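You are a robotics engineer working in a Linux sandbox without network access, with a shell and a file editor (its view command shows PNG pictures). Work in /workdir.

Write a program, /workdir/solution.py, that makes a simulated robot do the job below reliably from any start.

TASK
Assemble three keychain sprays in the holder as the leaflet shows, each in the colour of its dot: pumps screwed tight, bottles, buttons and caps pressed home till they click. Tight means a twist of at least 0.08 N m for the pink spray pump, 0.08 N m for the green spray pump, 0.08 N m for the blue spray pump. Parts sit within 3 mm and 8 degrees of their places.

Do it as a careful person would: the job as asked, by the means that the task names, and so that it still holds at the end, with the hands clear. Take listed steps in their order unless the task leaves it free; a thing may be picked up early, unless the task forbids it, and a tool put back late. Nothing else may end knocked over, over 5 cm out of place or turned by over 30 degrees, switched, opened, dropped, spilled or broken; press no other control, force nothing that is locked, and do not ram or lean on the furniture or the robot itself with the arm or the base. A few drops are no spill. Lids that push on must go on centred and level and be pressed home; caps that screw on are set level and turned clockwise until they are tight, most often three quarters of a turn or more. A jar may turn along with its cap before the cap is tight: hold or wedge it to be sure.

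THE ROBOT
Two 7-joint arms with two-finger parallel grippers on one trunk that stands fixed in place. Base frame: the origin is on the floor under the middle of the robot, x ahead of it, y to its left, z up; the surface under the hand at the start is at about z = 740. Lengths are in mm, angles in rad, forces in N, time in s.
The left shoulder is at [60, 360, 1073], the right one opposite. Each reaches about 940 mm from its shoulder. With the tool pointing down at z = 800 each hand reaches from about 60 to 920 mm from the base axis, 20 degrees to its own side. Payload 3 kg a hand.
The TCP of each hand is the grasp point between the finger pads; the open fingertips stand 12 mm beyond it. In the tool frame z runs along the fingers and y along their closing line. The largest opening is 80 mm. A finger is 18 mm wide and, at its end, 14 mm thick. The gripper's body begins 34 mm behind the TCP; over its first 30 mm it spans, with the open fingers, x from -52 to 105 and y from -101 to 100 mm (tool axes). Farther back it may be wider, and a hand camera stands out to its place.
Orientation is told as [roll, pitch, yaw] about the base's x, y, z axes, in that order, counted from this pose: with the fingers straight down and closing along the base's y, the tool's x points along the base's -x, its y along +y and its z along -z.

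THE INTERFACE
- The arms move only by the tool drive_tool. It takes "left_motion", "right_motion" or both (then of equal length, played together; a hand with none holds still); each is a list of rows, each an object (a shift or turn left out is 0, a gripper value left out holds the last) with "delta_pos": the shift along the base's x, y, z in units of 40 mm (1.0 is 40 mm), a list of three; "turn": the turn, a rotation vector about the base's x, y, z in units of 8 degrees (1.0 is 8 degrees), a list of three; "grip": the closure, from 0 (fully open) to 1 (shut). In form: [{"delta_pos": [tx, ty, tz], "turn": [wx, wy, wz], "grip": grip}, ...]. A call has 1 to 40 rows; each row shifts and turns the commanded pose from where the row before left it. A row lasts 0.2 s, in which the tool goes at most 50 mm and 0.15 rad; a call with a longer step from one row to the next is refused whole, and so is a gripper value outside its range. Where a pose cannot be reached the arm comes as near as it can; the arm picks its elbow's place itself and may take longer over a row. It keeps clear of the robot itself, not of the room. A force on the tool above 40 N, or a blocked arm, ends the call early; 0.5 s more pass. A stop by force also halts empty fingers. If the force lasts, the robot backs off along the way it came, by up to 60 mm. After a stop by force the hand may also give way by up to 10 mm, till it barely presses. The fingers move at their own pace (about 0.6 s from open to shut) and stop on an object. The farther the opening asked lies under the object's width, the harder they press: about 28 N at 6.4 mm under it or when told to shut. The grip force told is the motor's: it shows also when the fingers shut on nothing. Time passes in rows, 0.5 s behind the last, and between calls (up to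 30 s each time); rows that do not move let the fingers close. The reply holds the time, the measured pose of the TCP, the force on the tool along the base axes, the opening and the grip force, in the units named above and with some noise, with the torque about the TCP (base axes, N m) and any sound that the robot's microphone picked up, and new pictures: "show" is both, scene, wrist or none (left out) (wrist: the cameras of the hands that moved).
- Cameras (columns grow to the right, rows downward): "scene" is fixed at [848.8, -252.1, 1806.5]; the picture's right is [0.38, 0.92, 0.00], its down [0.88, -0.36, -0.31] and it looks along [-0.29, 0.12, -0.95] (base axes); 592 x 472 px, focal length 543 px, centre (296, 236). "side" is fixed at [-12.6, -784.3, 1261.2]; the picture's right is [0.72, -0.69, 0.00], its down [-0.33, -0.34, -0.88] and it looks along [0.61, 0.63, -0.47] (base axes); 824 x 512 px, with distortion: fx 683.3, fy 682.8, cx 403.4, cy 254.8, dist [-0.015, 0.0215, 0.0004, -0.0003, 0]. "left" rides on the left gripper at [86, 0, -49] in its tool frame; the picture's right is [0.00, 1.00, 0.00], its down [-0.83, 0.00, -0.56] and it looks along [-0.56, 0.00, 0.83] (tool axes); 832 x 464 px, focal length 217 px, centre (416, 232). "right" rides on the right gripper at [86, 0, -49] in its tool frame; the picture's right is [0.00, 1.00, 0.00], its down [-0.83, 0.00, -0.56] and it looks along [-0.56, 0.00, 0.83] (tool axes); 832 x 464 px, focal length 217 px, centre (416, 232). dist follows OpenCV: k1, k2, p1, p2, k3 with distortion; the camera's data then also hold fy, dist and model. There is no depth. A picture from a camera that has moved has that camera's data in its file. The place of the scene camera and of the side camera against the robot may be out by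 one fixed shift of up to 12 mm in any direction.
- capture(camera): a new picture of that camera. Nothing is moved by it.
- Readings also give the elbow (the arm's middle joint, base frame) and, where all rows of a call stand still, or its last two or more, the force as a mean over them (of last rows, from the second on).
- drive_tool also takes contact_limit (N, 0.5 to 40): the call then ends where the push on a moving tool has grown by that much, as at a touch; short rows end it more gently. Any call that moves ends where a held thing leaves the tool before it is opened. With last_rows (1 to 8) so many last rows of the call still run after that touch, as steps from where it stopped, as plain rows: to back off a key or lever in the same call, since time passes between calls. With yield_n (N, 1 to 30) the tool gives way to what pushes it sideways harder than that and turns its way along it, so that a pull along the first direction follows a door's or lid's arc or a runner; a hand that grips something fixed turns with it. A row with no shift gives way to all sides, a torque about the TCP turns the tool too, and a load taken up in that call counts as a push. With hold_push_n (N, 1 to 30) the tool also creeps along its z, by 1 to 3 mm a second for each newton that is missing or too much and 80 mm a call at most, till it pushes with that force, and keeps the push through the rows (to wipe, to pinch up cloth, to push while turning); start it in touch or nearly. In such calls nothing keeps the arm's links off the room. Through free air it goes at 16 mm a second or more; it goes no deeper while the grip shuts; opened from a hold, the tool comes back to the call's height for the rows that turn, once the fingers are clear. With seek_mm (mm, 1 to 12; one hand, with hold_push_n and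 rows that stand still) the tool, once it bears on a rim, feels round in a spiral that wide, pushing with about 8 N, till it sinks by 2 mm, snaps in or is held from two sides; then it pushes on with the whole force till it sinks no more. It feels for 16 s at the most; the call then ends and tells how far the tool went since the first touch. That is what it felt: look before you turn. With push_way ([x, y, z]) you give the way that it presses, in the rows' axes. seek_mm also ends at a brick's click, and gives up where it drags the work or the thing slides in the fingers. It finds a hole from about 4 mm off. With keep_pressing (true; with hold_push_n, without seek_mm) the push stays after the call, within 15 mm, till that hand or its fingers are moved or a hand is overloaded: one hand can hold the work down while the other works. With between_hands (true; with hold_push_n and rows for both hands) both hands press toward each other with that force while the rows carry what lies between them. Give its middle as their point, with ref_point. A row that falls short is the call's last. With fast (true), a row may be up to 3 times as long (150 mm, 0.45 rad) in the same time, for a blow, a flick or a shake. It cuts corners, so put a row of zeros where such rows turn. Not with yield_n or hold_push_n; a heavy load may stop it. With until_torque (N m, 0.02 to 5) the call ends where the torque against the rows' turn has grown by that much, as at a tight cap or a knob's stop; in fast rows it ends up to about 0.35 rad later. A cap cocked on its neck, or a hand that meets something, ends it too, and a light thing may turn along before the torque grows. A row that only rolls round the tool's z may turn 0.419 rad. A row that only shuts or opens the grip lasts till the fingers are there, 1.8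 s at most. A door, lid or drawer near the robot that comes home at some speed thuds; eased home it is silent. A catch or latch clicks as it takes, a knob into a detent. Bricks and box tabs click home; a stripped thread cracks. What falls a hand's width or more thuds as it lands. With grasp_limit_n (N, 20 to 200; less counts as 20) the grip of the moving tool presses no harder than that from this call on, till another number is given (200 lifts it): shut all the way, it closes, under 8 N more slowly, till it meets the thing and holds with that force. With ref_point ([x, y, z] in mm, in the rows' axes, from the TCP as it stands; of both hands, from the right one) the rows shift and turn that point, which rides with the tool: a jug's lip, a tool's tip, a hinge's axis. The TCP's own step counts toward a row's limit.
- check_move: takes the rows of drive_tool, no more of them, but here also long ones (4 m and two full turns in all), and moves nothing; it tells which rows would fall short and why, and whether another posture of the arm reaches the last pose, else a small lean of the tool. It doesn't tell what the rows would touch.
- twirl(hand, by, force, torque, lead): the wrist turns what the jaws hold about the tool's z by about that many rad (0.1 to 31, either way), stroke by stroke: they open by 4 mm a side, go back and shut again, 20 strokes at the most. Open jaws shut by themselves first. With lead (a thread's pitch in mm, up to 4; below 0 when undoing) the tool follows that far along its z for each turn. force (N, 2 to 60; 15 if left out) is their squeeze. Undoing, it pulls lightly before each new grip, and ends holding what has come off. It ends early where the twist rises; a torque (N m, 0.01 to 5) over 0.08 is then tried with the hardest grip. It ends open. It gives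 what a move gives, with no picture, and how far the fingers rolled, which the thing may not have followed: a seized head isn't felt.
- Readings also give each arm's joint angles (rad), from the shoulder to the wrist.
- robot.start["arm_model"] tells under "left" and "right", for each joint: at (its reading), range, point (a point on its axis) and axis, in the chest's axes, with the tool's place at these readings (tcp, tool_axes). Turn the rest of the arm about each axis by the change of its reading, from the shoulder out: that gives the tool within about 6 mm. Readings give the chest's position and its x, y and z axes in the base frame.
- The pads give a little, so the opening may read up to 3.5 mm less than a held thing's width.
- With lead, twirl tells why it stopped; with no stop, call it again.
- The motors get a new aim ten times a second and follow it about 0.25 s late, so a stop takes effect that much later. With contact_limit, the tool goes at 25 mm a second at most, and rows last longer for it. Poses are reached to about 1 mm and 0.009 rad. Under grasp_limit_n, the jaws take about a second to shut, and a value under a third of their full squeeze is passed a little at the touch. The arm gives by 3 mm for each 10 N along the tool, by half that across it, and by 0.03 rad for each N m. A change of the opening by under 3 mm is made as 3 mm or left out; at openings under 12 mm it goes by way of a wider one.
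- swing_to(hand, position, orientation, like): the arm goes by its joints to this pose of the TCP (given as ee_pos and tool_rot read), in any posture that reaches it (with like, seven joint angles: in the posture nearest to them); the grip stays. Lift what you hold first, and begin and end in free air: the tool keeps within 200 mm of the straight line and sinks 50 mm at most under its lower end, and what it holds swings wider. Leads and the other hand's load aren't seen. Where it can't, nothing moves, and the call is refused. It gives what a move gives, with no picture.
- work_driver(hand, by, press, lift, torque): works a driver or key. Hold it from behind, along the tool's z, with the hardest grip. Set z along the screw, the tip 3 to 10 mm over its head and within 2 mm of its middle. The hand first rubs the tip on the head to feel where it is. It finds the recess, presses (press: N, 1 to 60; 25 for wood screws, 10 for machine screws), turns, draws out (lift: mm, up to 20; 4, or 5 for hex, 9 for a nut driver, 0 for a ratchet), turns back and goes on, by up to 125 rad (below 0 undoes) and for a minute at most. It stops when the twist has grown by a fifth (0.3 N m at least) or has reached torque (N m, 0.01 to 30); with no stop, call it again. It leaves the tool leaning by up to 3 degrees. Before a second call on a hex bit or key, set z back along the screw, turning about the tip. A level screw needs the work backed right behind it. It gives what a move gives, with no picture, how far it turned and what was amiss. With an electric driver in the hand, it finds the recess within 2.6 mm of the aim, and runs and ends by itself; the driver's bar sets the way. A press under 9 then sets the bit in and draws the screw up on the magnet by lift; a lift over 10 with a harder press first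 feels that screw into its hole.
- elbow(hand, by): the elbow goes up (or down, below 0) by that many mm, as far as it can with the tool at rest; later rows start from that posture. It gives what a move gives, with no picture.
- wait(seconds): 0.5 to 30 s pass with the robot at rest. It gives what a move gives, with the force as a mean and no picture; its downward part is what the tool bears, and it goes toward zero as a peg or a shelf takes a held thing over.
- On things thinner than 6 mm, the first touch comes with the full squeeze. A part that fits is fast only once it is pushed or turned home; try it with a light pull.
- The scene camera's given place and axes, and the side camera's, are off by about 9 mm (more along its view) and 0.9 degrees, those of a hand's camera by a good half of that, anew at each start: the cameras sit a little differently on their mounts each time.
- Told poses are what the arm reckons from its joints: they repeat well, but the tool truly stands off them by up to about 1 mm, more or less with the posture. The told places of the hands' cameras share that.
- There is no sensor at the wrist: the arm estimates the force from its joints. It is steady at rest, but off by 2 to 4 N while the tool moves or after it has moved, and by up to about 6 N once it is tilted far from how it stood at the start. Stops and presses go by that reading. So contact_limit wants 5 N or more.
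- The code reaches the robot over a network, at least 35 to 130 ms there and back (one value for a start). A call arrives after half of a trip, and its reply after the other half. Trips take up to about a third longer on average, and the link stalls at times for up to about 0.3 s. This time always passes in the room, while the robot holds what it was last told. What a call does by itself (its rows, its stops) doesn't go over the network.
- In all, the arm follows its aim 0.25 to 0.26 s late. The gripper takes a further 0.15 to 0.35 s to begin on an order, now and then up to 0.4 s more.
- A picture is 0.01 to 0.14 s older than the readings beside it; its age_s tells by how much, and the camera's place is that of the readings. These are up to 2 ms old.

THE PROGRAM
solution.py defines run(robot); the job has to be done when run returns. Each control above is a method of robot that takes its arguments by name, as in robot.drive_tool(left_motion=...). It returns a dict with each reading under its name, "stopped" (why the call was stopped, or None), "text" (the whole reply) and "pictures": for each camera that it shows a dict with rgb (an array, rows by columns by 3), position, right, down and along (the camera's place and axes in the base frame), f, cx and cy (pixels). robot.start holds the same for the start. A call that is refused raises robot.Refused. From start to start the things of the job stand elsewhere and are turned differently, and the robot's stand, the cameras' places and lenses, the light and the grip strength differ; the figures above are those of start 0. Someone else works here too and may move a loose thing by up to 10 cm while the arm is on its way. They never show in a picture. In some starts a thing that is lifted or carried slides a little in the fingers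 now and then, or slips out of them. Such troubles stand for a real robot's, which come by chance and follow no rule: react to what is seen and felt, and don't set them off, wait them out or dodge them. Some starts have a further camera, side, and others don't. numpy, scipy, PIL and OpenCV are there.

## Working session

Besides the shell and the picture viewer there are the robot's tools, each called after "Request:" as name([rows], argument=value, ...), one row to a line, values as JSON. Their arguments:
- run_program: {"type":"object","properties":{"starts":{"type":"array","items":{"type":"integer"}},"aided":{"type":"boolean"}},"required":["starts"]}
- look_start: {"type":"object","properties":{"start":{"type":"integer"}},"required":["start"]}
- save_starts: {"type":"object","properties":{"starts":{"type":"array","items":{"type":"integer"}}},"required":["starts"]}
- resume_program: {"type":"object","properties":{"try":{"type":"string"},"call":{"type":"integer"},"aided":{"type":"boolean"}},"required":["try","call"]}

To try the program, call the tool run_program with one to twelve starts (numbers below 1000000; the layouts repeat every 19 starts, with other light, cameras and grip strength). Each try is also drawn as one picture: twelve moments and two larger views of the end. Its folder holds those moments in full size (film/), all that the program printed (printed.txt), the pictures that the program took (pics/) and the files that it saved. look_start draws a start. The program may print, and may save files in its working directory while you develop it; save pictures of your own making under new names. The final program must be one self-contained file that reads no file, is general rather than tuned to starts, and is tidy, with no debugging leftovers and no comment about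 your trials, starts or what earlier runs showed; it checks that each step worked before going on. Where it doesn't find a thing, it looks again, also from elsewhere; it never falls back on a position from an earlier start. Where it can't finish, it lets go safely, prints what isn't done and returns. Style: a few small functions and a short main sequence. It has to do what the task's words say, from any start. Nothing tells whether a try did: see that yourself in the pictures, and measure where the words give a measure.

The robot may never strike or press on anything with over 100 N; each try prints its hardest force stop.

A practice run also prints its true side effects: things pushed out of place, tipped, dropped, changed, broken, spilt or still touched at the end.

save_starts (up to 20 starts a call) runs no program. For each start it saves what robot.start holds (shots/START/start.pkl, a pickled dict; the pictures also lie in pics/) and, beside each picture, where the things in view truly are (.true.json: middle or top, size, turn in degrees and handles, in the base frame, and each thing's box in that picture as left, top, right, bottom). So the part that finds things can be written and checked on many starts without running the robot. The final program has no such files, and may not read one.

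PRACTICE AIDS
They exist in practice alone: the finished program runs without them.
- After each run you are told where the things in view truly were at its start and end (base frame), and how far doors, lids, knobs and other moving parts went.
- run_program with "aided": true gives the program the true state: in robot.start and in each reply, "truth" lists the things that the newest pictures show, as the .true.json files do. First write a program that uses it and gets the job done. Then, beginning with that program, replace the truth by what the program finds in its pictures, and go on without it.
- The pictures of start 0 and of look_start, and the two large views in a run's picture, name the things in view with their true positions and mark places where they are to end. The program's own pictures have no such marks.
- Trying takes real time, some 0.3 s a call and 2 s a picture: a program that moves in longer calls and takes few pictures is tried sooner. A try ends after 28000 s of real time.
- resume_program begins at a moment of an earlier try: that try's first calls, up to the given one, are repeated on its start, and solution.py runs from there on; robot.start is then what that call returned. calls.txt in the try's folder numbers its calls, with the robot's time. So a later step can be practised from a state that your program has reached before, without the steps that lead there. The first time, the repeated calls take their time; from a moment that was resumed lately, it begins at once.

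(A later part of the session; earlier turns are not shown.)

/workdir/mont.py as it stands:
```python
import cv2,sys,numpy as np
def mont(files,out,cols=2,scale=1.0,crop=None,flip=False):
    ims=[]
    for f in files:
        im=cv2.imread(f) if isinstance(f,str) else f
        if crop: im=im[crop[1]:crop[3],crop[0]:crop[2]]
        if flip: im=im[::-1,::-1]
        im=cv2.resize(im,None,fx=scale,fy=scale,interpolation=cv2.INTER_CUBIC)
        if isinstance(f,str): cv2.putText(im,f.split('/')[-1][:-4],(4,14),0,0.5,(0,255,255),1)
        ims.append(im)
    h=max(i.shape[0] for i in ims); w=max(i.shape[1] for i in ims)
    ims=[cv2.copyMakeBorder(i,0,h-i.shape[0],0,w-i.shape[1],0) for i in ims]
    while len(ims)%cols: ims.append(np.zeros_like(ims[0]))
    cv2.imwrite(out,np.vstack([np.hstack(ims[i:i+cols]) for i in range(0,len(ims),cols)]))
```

```bash
cd /workdir; ls -la --time-style=full-iso runs/003_start0/ runs/003_start0/pics | head -30; cat runs/003_start0/printed.txt | cut -c1-120 | head -14; python3 -c "
from mont import *
import pickle
L=pickle.load(open('runs/003_start0/log.pkl','rb'))
mont([l['pic']['rgb'][...,::-1] for l in L if l['tag']=='wide'],'v/a.png',2,1.0)
mont([l['pic']['rgb'][...,::-1] for l in L if l['tag']=='hand'],'v/b.png',2,3.0,(280,30,560,300),True)
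"
```

```text
runs/003_start0/:
total 40008
drwxr-xr-x 4 agent agent     4096 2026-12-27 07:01:28.750237955 +0000 .
drwxr-xr-x 4 agent agent     4096 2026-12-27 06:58:37.922245627 +0000 ..
-rw-r--r-- 1 agent agent     1415 1970-01-01 00:00:00.000000000 +0000 calls.txt
drwxr-xr-x 2 agent agent     4096 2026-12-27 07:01:28.738237956 +0000 film
-rw-r--r-- 1 agent agent  1466149 1970-01-01 00:00:00.000000000 +0000 film.png
-rw-r--r-- 1 agent agent 39472926 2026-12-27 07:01:16.638238499 +0000 log.pkl
drwxr-xr-x 2 agent agent     4096 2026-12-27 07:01:16.581285463 +0000 pics
-rw-r--r-- 1 agent agent     3476 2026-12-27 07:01:14.900216654 +0000 printed.txt
-rw-r--r-- 1 agent agent     3364 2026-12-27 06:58:37.929001651 +0000 solution.py

runs/003_start0/pics:
total 20060
drwxr-xr-x 2 agent agent   4096 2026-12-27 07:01:16.581285463 +0000 .
drwxr-xr-x 4 agent agent   4096 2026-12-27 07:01:28.750237955 +0000 ..
-rw-r--r-- 1 agent agent    195 1970-01-01 00:00:00.000000000 +0000 000_left.json
-rw-r--r-- 1 agent agent 431064 1970-01-01 00:00:00.000000000 +0000 000_left.png
-rw-r--r-- 1 agent agent    195 1970-01-01 00:00:00.000000000 +0000 000_right.json
-rw-r--r-- 1 agent agent 626397 1970-01-01 00:00:00.000000000 +0000 000_right.png
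-rw-r--r-- 1 agent agent    195 1970-01-01 00:00:00.000000000 +0000 000_scene.json
-rw-r--r-- 1 agent agent 400200 1970-01-01 00:00:00.000000000 +0000 000_scene.png
-rw-r--r-- 1 agent agent    273 1970-01-01 00:00:00.000000000 +0000 000_side.json
-rw-r--r-- 1 agent agent 531380 1970-01-01 00:00:00.000000000 +0000 000_side.png
-rw-r--r-- 1 agent agent    194 1970-01-01 00:00:00.000000000 +0000 004_right.json
-rw-r--r-- 1 agent agent 625659 1970-01-01 00:00:00.000000000 +0000 004_right.png
-rw-r--r-- 1 agent agent    191 1970-01-01 00:00:00.000000000 +0000 006_right.json
-rw-r--r-- 1 agent agent 639095 1970-01-01 00:00:00.000000000 +0000 006_right.png
-rw-r--r-- 1 agent agent    193 1970-01-01 00:00:00.000000000 +0000 008_right.json
-rw-r--r-- 1 agent agent 647661 1970-01-01 00:00:00.000000000 +0000 008_right.png
 right t 5.4 [647.8, -29.9, 900.8] [-0.2 25.1  0. ] F [1.6, 0.1, 0.3] T [-0.06, 0.22, 0.21] w 80.0 0.0 stop None {}
 right t 6.9 [588.1, -30.4, 897.1] [ 0.2  0.1 -0.2] F [2.2, 1.2, 1.9] T [-0.01, 0.23, 0.06] w 80.0 0.1 stop None {}
 right t 8.2 [561.1, -29.9, 870.9] [  0.  -20.4  -0.2] F [0.9, 2.1, 1.8] T [-0.05, 0.21, 0.0] w 80.0 0.1 stop None {}
 right t 11.0 [629.2, -20.6, 901.1] [ 0.1 20.4 60.7] F [0.2, 0.8, -0.3] T [-0.11, 0.01, 0.19] w 80.0 0.1 stop None {}
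 right t 15.1 [631.7, -39.5, 901.6] [ -0.1  19.9 -60.7] F [0.4, 1.3, 1.2] T [-0.1, 0.2, -0.06] w 80.0 0.1 stop None {}
 right t 20.4 [628.9, -41.4, 901.1] [-1.000e-01  9.900e+00  1.108e+02] F [0.8, 0.2, 1.5] T [-0.02, 0.05, -0.07] w 80.0 0
 right t 24.5 [632.9, -75.5, 894.8] [19.9 20.  -0.6] F [-0.7, 0.0, 1.0] T [-0.02, -0.09, 0.07] w 80.0 0.0 stop None {}
 right t 26.4 [632.9, 15.4, 895.0] [-19.9  20.2   0. ] F [0.1, -0.9, 0.7] T [0.06, 0.17, 0.01] w 80.0 0.0 stop None {}
 right t 27.9 [651.2, -29.1, 1006.9] [-0.1 29.9  0.1] F [-0.3, -0.5, 1.3] T [0.03, 0.02, 0.24] w 80.0 0.0 stop None {}
 right t 29.8 [639.5, 89.6, 881.8] [ 0.  20.1  0.2] F [-0.5, 1.8, 2.5] T [-0.12, -0.16, 0.09] w 80.0 0.1 stop None {}
 right t 31.7 [640.8, -149.6, 882.8] [ 0.3 19.9  0.3] F [1.0, 1.2, 0.6] T [-0.05, 0.1, 0.16] w 80.0 0.0 stop None {}
 right t 33.4 [632.4, -29.7, 870.3] [-0.1 10.5 -0.6] F [-0.2, 0.1, 0.6] T [-0.06, 0.03, 0.02] w 80.0 0.2 stop None {}
 left t 45.7 [647.1, -28.2, 900.1] [ 0.2 24.9  0.2] F [-1.2, -1.5, -1.9] T [0.14, -0.02, -0.14] w 80.0 0.1 stop None {}
 left t 47.9 [587.6, -30.7, 896.7] [-0.3  0.1  0.1] F [-0.5, 1.0, 0.0] T [-0.07, -0.11, -0.03] w 80.0 0.1 stop None {}
```

View /workdir/v/a.png

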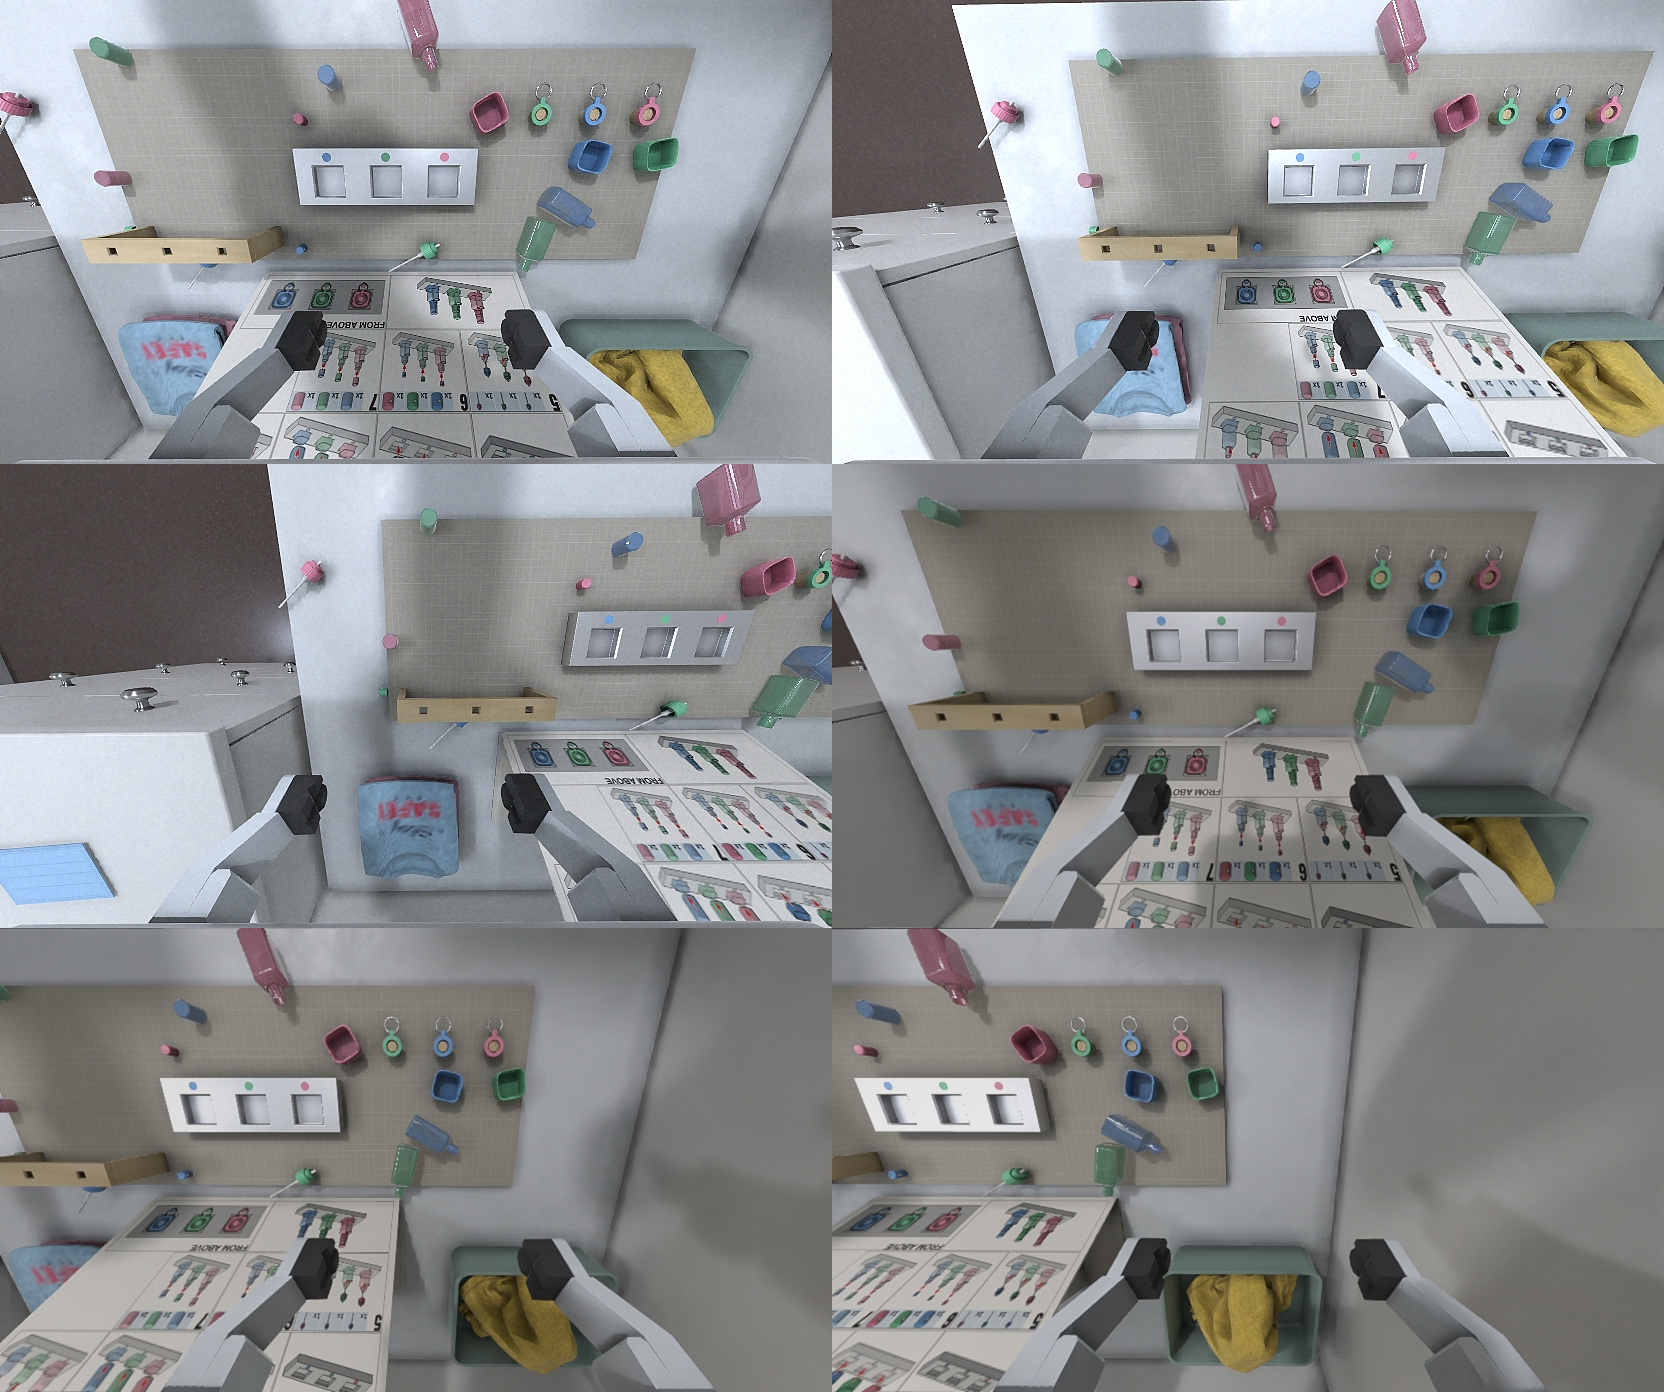

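View /workdir/v/b.png

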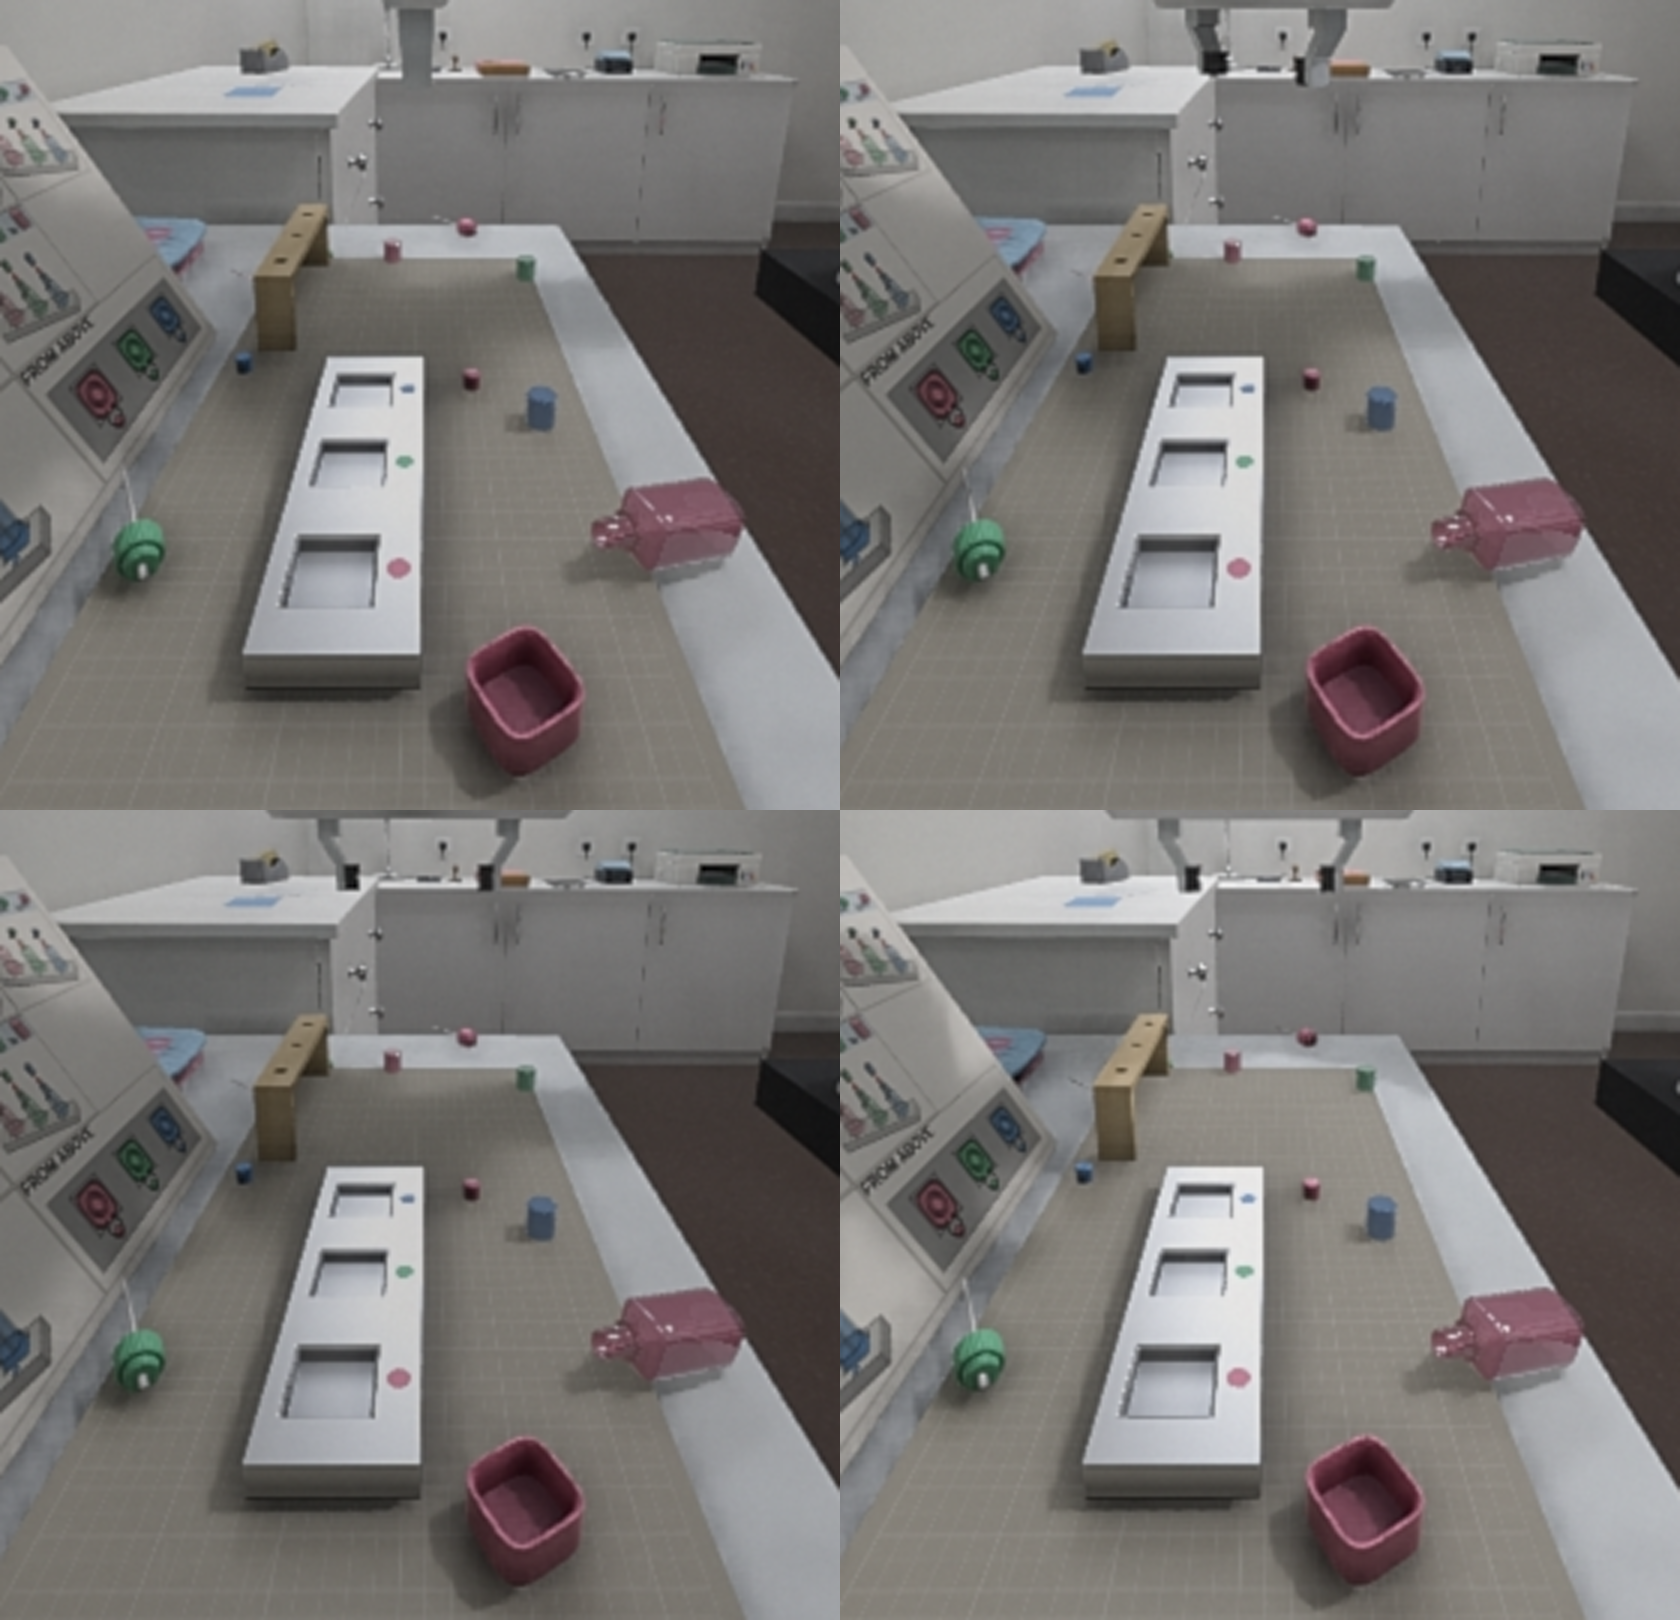

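```bash
cd /workdir; cat > cal0.py <<'E'
import pickle,numpy as np,cv2
from scipy.optimize import least_squares
from lib0 import *
def camR(p): 
    M=np.stack([p['right'],p['down'],p['along']],1); u,_,v=np.linalg.svd(M); return u@v
def proj(p,X,c=np.zeros(7)):
    R=camR(p); t=p['position']+R@c[:3]; R=R@Rot.from_rotvec(c[3:6]).as_matrix()
    q=(np.atleast_2d(X)-t)@R
    return q[:,:2]/q[:,2:]*p['f']*(1+(c[6] if len(c)>6 else 0))+[p['cx'],p['cy']]
def blob(p,uv,col,rad):
    im=p['rgb'].astype(float)
    u,v=np.round(uv).astype(int); r=int(rad*2.0+6)
    if u-r<0 or v-r<0 or u+r>=832 or v+r>=464: return None
    w=im[v-r:v+r+1,u-r:u+r+1]; g=np.median(w.reshape(-1,3),0); w=w/g
    R,G,Bc=w[...,0],w[...,1],w[...,2]
    s=[R-G,G-R,Bc-R][col]
    m=s>0.5*np.percentile(s,98)
    n,lab,st,ce=cv2.connectedComponentsWithStats(m.astype(np.uint8))
    k=1+np.argmin(np.linalg.norm(ce[1:]-r,axis=1)+100*(st[1:,4]<8))
    mm=cv2.dilate((lab==k).astype(np.uint8),np.ones((5,5)))>0
    top=np.median(s[lab==k]); W=np.clip((s/top-0.2)/0.6,0,1)*mm
    yy,xx=np.mgrid[:2*r+1,:2*r+1]
    return np.array([(W*xx).sum()/W.sum()+u-r,(W*yy).sum()/W.sum()+v-r]),W.sum()
if __name__=='__main__':
    L=pickle.load(open('runs/003_start0/log.pkl','rb'))
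    np.set_printoptions(precision=2,suppress=True,linewidth=200)
    cals={}
    for h in ('right','left'):
        D=np.array([[603,35,765],[603,-35,765],[603,-105,765.]]); c=np.zeros(7)
        V=[l['pic'] for l in L if l['cam']==h and l['tag'] in('cal','wide')]
        for it in range(3):
            obs=[]
            for i,p in enumerate(V):
                uv=proj(p,D,c)
                for k in range(3):
                    o=blob(p,uv[k],k,5.5*217/np.linalg.norm(D[k]-p['position']))
                    if o is not None: obs.append((i,k,o[0]))
            for nf in (7,6):
                def res(x): return np.concatenate([proj(V[i],x[nf:].reshape(3,3)[k],x[:nf])[0]-o for i,k,o in obs])
                s=least_squares(res,np.r_[c[:nf],D.ravel()],loss='soft_l1',f_scale=0.3)
                if it==2: print(h,nf,s.x[:3],np.degrees(s.x[3:6]),s.x[6:nf]*100,s.x[nf:],'rms',np.sqrt(np.mean(s.fun**2)),np.median(abs(s.fun)))
            c=np.r_[s.x[:6],0]; D=s.x[6:].reshape(3,3)
        cals[h]=c
        for i in range(len(V)): print(i,np.array([r for (j,k,o),r in zip(obs,s.fun.reshape(-1,2)) if j==i]).ravel())
    pickle.dump(cals,open('cal_s0.pkl','wb'))
E
python3 cal0.py
```

```text
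right 7 [ 1.38 -2.46  0.96] [-0.3   0.02  0.35] [0.26] [ 608.04   35.81  767.06  608.06  -44.49  767.09  608.11 -124.72  766.99] rms 0.2943370835712062 0.11718001172266668
right 6 [ 1.49 -2.59  1.48] [-0.33 -0.    0.35] [] [ 608.03   35.82  767.02  608.05  -44.48  767.07  608.1  -124.71  767.01] rms 0.2952897464132176 0.12152700885349077
0 [-0.51  0.12 -0.7   0.11 -0.91  0.1 ]
1 [-0.31 -0.72 -0.16 -0.73 -0.03 -0.79]
2 [-0.09  0.21 -0.12  0.11 -0.12 -0.04]
3 [ 0.36 -0.14  0.31  0.01  0.25  0.05]
4 [ 0.08 -0.09  0.03 -0.23  0.15 -0.51]
5 [ 0.19 -0.19  0.03  0.02 -0.23  0.08]
6 [-0.04  0.62 -0.04  0.52 -0.11  0.72]
7 [-0.59  0.47 -0.45  0.31 -0.44  0.11]
8 [ 0.51 -0.08  0.35 -0.01  0.38  0.06]
9 [ 0.3  -0.18  0.05 -0.15 -0.2  -0.12]
10 [ 0.09 -0.14  0.09 -0.08  0.33 -0.05]
11 [ 0.22 -0.02  0.2   0.04  0.17  0.05]
12 [ 0.18  0.09  0.12  0.02 -0.02 -0.06]
13 [ 0.06  0.3   0.01  0.17 -0.09  0.03]
14 [ 0.06 -0.15 -0.08 -0.11 -0.15 -0.05]
left 7 [-4.03 -1.14  4.37] [ 0.03 -0.41 -0.15] [0.03] [ 607.75   36.82  766.72  607.72  -43.29  766.93  607.7  -123.49  767.05] rms 0.2889588972652819 0.1582444004026513
left 6 [-4.04 -1.15  4.43] [ 0.03 -0.4  -0.15] [] [ 607.75   36.82  766.73  607.72  -43.29  766.93  607.7  -123.49  767.05] rms 0.2889571938165662 0.15746752187018842
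0 [ 0.06 -0.07  0.05 -0.08  0.09 -0.06]
1 [ 0.17 -0.25 -0.03 -0.21 -0.04 -0.15]
2 [-0.16 -0.04 -0.45  0.16 -0.42  0.26]
3 [0.24 0.07 0.29 0.36 0.17 0.34]
4 [ 0.18 -0.1   0.19 -0.26  0.34 -0.56]
5 [-0.01  0.07 -0.01 -0.1   0.01 -0.22]
6 [ 0.19  0.44  0.06  0.61 -0.05  0.83]
7 [-0.32 -0.23 -0.09 -0.23  0.01 -0.3 ]
8 [0.37 0.09 0.35 0.07 0.34 0.03]
9 [-0.11  0.1  -0.02  0.12  0.02  0.13]
10 [ 0.03  0.02 -0.13  0.01 -0.23  0.02]
11 [-0.94 -0.12 -0.79 -0.21 -0.74 -0.12]
12 [0.37 0.19 0.27 0.2  0.15 0.16]
13 [ 0.56 -0.03  0.57 -0.07  0.58 -0.03]
14 [-0.17  0.02 -0.28  0.02 -0.31 -0.08]
```

```bash
cd /workdir; cat > meas.py <<'E'
from cal0 import *
from mont import mont
cals=pickle.load(open('cal_s0.pkl','rb'))
def ortho(l,O,ex,ey,nx,ny,s,tick=10):
    p=l['pic']; O,ex,ey=map(np.array,(O,ex,ey))
    a,b=np.meshgrid(np.arange(int(nx*s))/s,np.arange(int(ny*s))/s)
    X=O+a[...,None]*ex+b[...,None]*ey
    uv=proj(p,X.reshape(-1,3),cals[l['cam']]).reshape(*a.shape,2).astype(np.float32)
    im=cv2.remap(p['rgb'][...,::-1].copy(),uv[...,0],uv[...,1],cv2.INTER_CUBIC)
    for t in range(0,int(nx),tick):
        cv2.line(im,(int(t*s),0),(int(t*s),8),(0,255,255),1)
        if t%(2*tick)==0: cv2.putText(im,'%d'%((O+t*ex)@np.abs(ex)),(int(t*s)+2,18),0,0.35,(0,255,255),1)
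    for t in range(0,int(ny),tick):
        cv2.line(im,(0,int(t*s)),(8,int(t*s)),(0,255,255),1)
        if t%(2*tick)==0: cv2.putText(im,'%d'%((O+t*ey)@np.abs(ey)),(10,int(t*s)+4),0,0.35,(0,255,255),1)
    for t in range(0,int(nx),tick):
        for u in range(0,int(ny),tick): cv2.circle(im,(int(t*s),int(u*s)),1,(0,0,255),-1)
    return im
def ray(l,uv):
    p=l['pic'];c=cals[l['cam']];R=camR(p); t=p['position']+R@c[:3]; R=R@Rot.from_rotvec(c[3:6]).as_matrix()
    d=R@np.array([(uv[0]-p['cx'])/p['f'],(uv[1]-p['cy'])/p['f'],1]); return t,d/np.linalg.norm(d)
def tri(*obs):
    A=np.zeros((3,3));b=np.zeros(3)
    for l,uv in obs:
        t,d=ray(l,uv);M=np.eye(3)-np.outer(d,d);A+=M;b+=M@t
    X=np.linalg.solve(A,b); return X.round(1),[round(float(np.linalg.norm(proj(l['pic'],X,cals[l['cam']])-uv)),1) for l,uv in obs]
def onz(l,uv,z):
    t,d=ray(l,uv); return (t+d*(z-t[2])/d[2]).round(1)
L=pickle.load(open('runs/003_start0/log.pkl','rb'))
L2=pickle.load(open('runs/002_start0/log.pkl','rb'))
E
python3 -c "
from meas import *
W=[l for l in L if l['tag']=='wide']
for z in (748,740):
  print(z,[onz(W[0],uv,z) for uv in [(74,49),(696,48),(637,259)]], onz(W[2],(383,519-464),z), onz(W[2],(388,717-464),z))
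print('table',onz(W[1],(952-832,6),740),onz(W[2],(327,888-464),740),onz(W[5],(1361-832,930-928),740),onz(W[5],(1316-832,1358-928),740))
print('rack top', tri((W[0],(82,239)),(W[1],(1079-832,236)),(W[2],(397,698-464))), tri((W[0],(253,262)),(W[1],(1238-832,259)),(W[2],(556,720-464))))
print('leaf bottom', tri((W[0],(268,272)),(W[1],(1217-832,268)),(W[2],(503,732-464))), tri((W[0],(518,271)),(W[1],(1463-832,267)),(W[5],(1118-832,1196-928))))
print('cab', tri((W[1],(866-832,268)),(W[2],(208,733-464))))
print('bin', tri((W[4],(452,1248-928)),(W[5],(1167-832,1248-928))), tri((W[3],(1589-832,815-464)),(W[5],(1322-832,1362-928))))
print('shirt', onz(W[2],(358,778-464),765), onz(W[2],(462,778-464),765))
a=ortho(L[3],[590,-180,766.5],[0,1,0],[1,0,0],280,100,5)
b=ortho(L[0],[590,-180,766.5],[0,1,0],[1,0,0],280,100,5)
c=ortho(L[8],[590,-180,766.5],[0,1,0],[1,0,0],280,100,5)
mont([a,b],'v/a.png',1)
H=[l for l in L if l['tag']=='hand']
mont([l['pic']['rgb'][...,::-1] for l in H[::2]],'v/b.png',2,3.0,(300,240,540,464),True)
"
```

```text
748 [array([ 476.5, -440.2,  748. ]), array([475.3, 355. , 748. ]), array([765.2, 359.5, 748. ])] [ 476.  -441.9  748. ] [ 759.8 -446.7  748. ]
740 [array([ 472.9, -450.8,  740. ]), array([471.6, 363.6, 740. ]), array([768.6, 368.3, 740. ])] [ 472.3 -442.9  740. ] [ 762.7 -447.8  740. ]
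table [ 409.8 -589.7  740. ] [1156.7 -596.8  740. ] [410.5 542.6 740. ] [1157.5  540.8  740. ]
rack top (array([ 708.7, -424.1,  816.5]), [1.0, 0.7, 0.3]) (array([ 740.2, -212.6,  820.3]), [0.7, 1.0, 0.5])
leaf bottom (array([ 788.2, -251.4,  747.2]), [1.2, 1.8, 1.0]) (array([788.3, 170.1, 744.6]), [0.6, 1.3, 1.2])
cab (array([ 731.4, -632.3,  866.5]), [1.9, 1.9])
bin (array([870.4, 256.9, 767.6]), [0.4, 0.4]) (array([888.3, 470.1, 868.1]), [65.0, 53.3])
shirt [ 864.9 -500.7  765. ] [ 866.8 -320.8  765. ]
```

View /workdir/v/a.png

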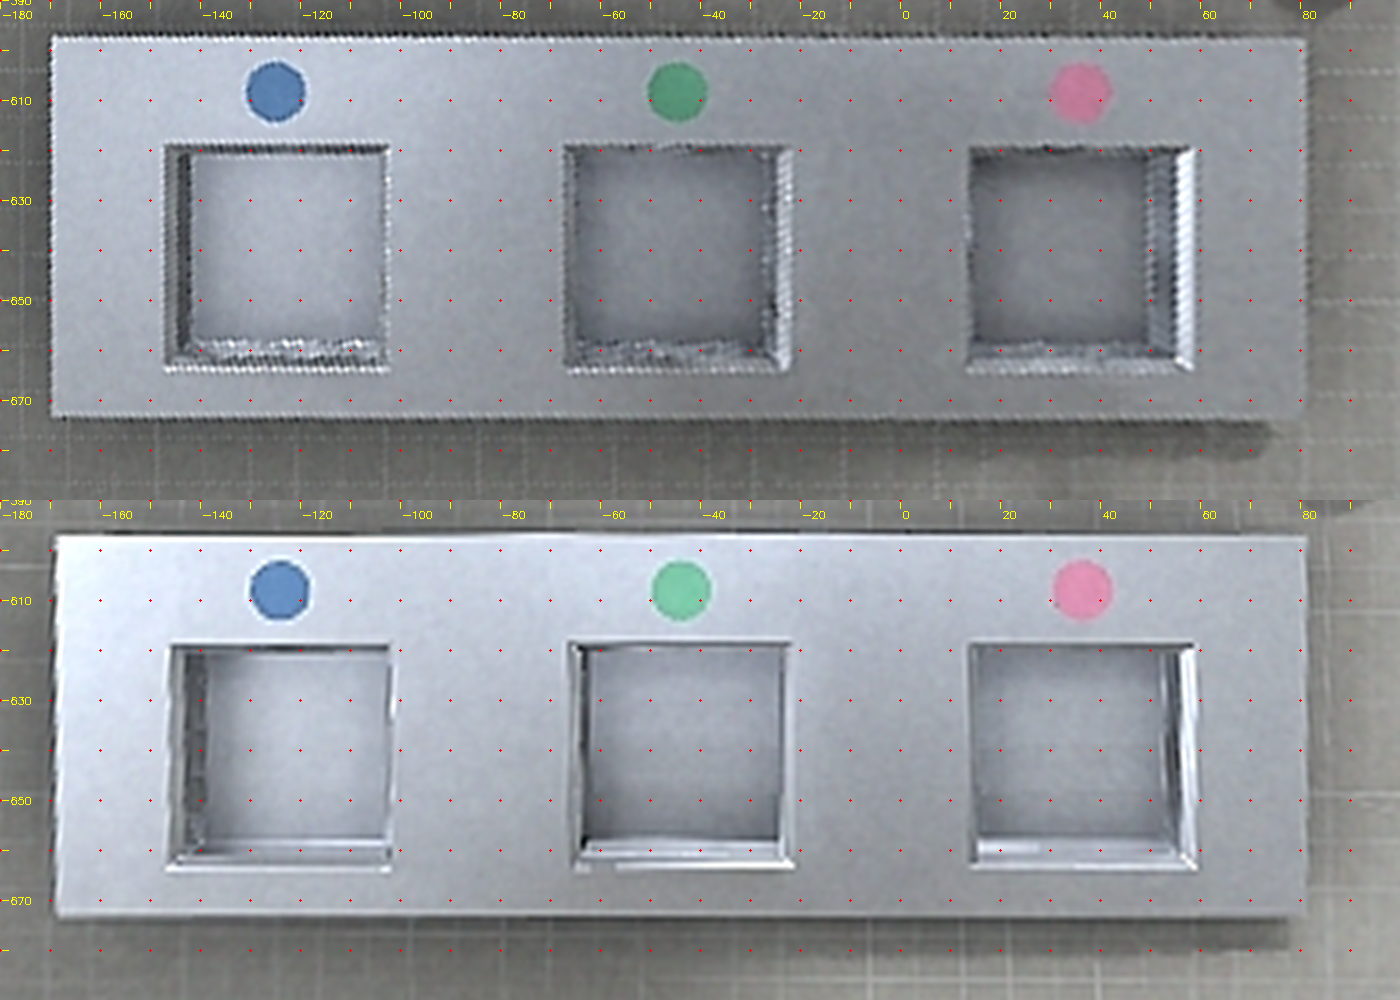

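View /workdir/v/b.png

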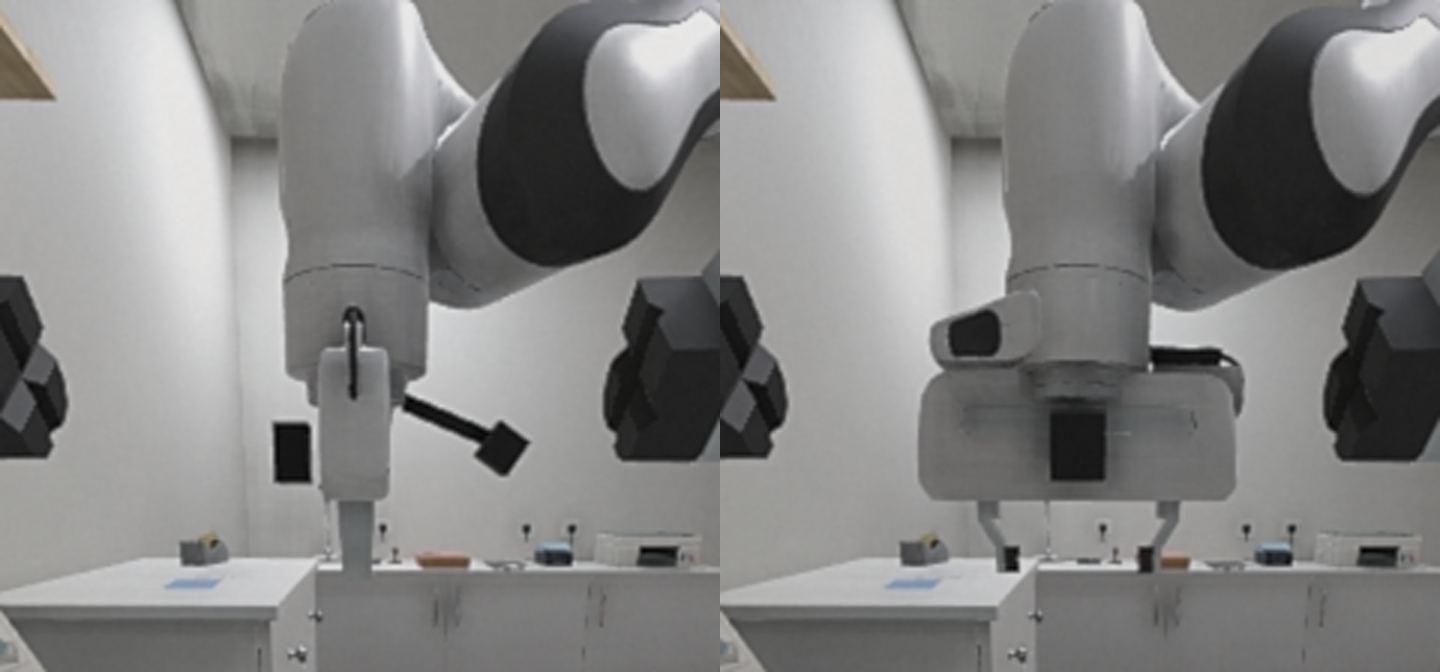

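```bash
cd /workdir; python3 -c "
from meas import *
H=[l for l in L if l['tag']=='hand']
ims=[ortho(H[i],[480,-150,1200],[1,0,0],[0,0,-1],240,220,3.3) for i in (0,2,3)]
# parts: pump in the horizontal plane of its axis
P=[l for l in L2 if l['cam']=='right']
print(len(P))
a=ortho(P[0],[510,-610,752],[0,1,0],[1,0,0],95,95,8,5)
mont(ims+[a],'v/a.png',2)
print([l['r']['right_ee_pos'] for l in H])
W=[l for l in L if l['tag']=='wide']
S=[l for l in L2 if l['cam']=='left']
print('leaf top', tri((S[1],(676-333/1.6,400-13/1.6)),(S[2+1],(676-(1030-832)/1.6,400-13/1.6)),(S[5],(676-55/1.6,400-(556-544)/1.6))))
"
```

```text
4Traceback (most recent call last):
  File "<string>", line 10, in <module>
    print([l['r']['right_ee_pos'] for l in H])
           ~~~~~~^^^^^^^^^^^^^^^^
KeyError: 'right_ee_pos'
```

View /workdir/v/a.png

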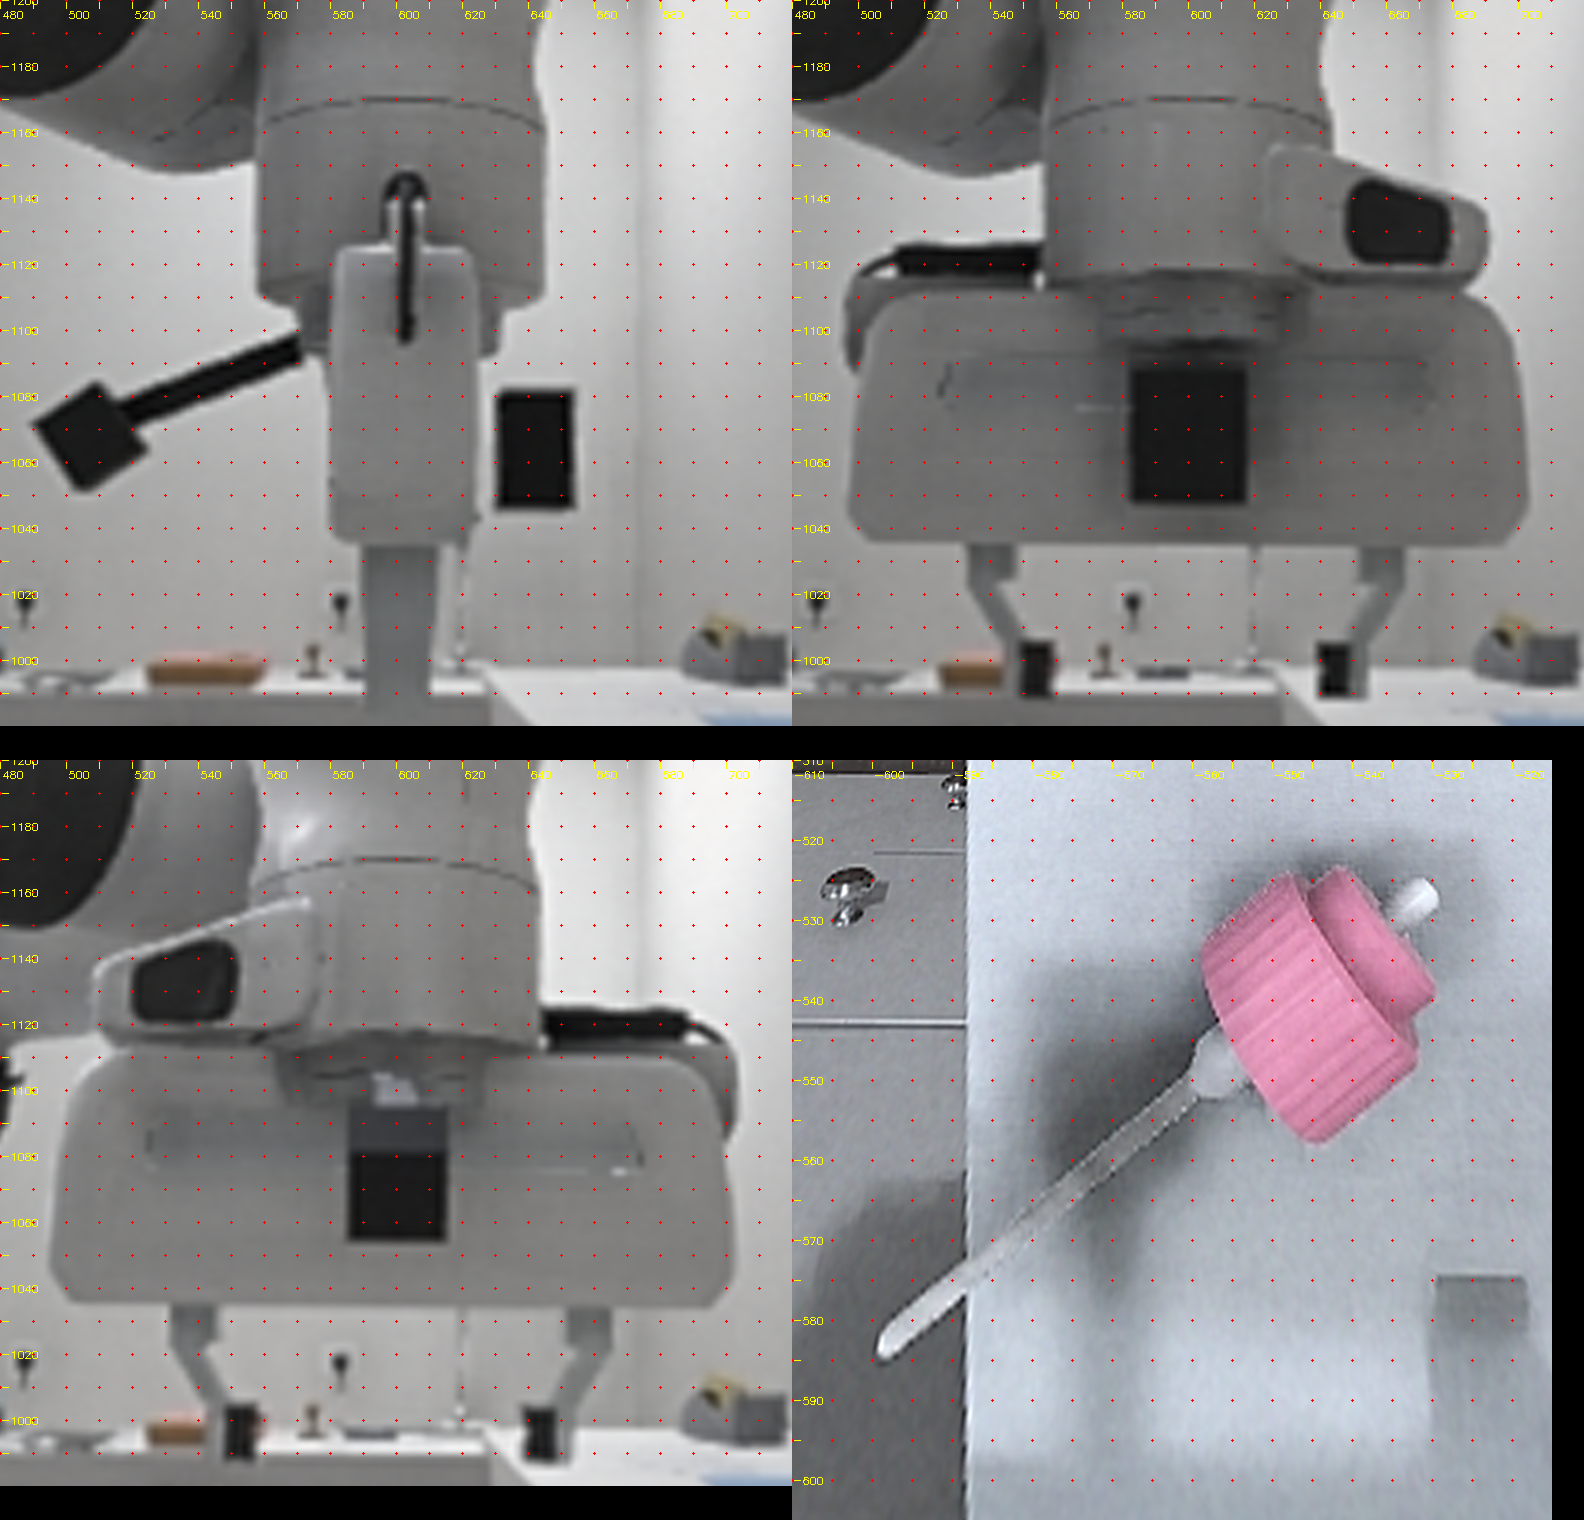

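```bash
cd /workdir
python3 -c "
from meas import *
S=[l for l in L2 if l['cam']=='left']
print(len(S))
a=ortho(S[10],[410,-45,764],[0,1,0],[1,0,0],100,110,6,5)
b=ortho(S[8],[505,195,765],[0,1,0],[1,0,0],70,75,9,5)
W=[l for l in L if l['tag']=='wide']
c=ortho(W[4],[680,125,765],[0,1,0],[1,0,0],100,110,6,5)
d=ortho(S[9],[570,200,770],[0,1,0],[1,0,0],70,75,9,5)
mont([a,b,c,d],'v/a.png',2)
print('leaf top', tri((S[1],(679-333/1.6,399-13/1.6)),(S[3],(679-(1030-832)/1.6,399-13/1.6)),(S[5],(679-55/1.6,399-(556-544)/1.6))))
"
```

```text
11
leaf top (array([ 939.9,  167. , 1003.9]), [1.1, 1.0, 1.0])
```

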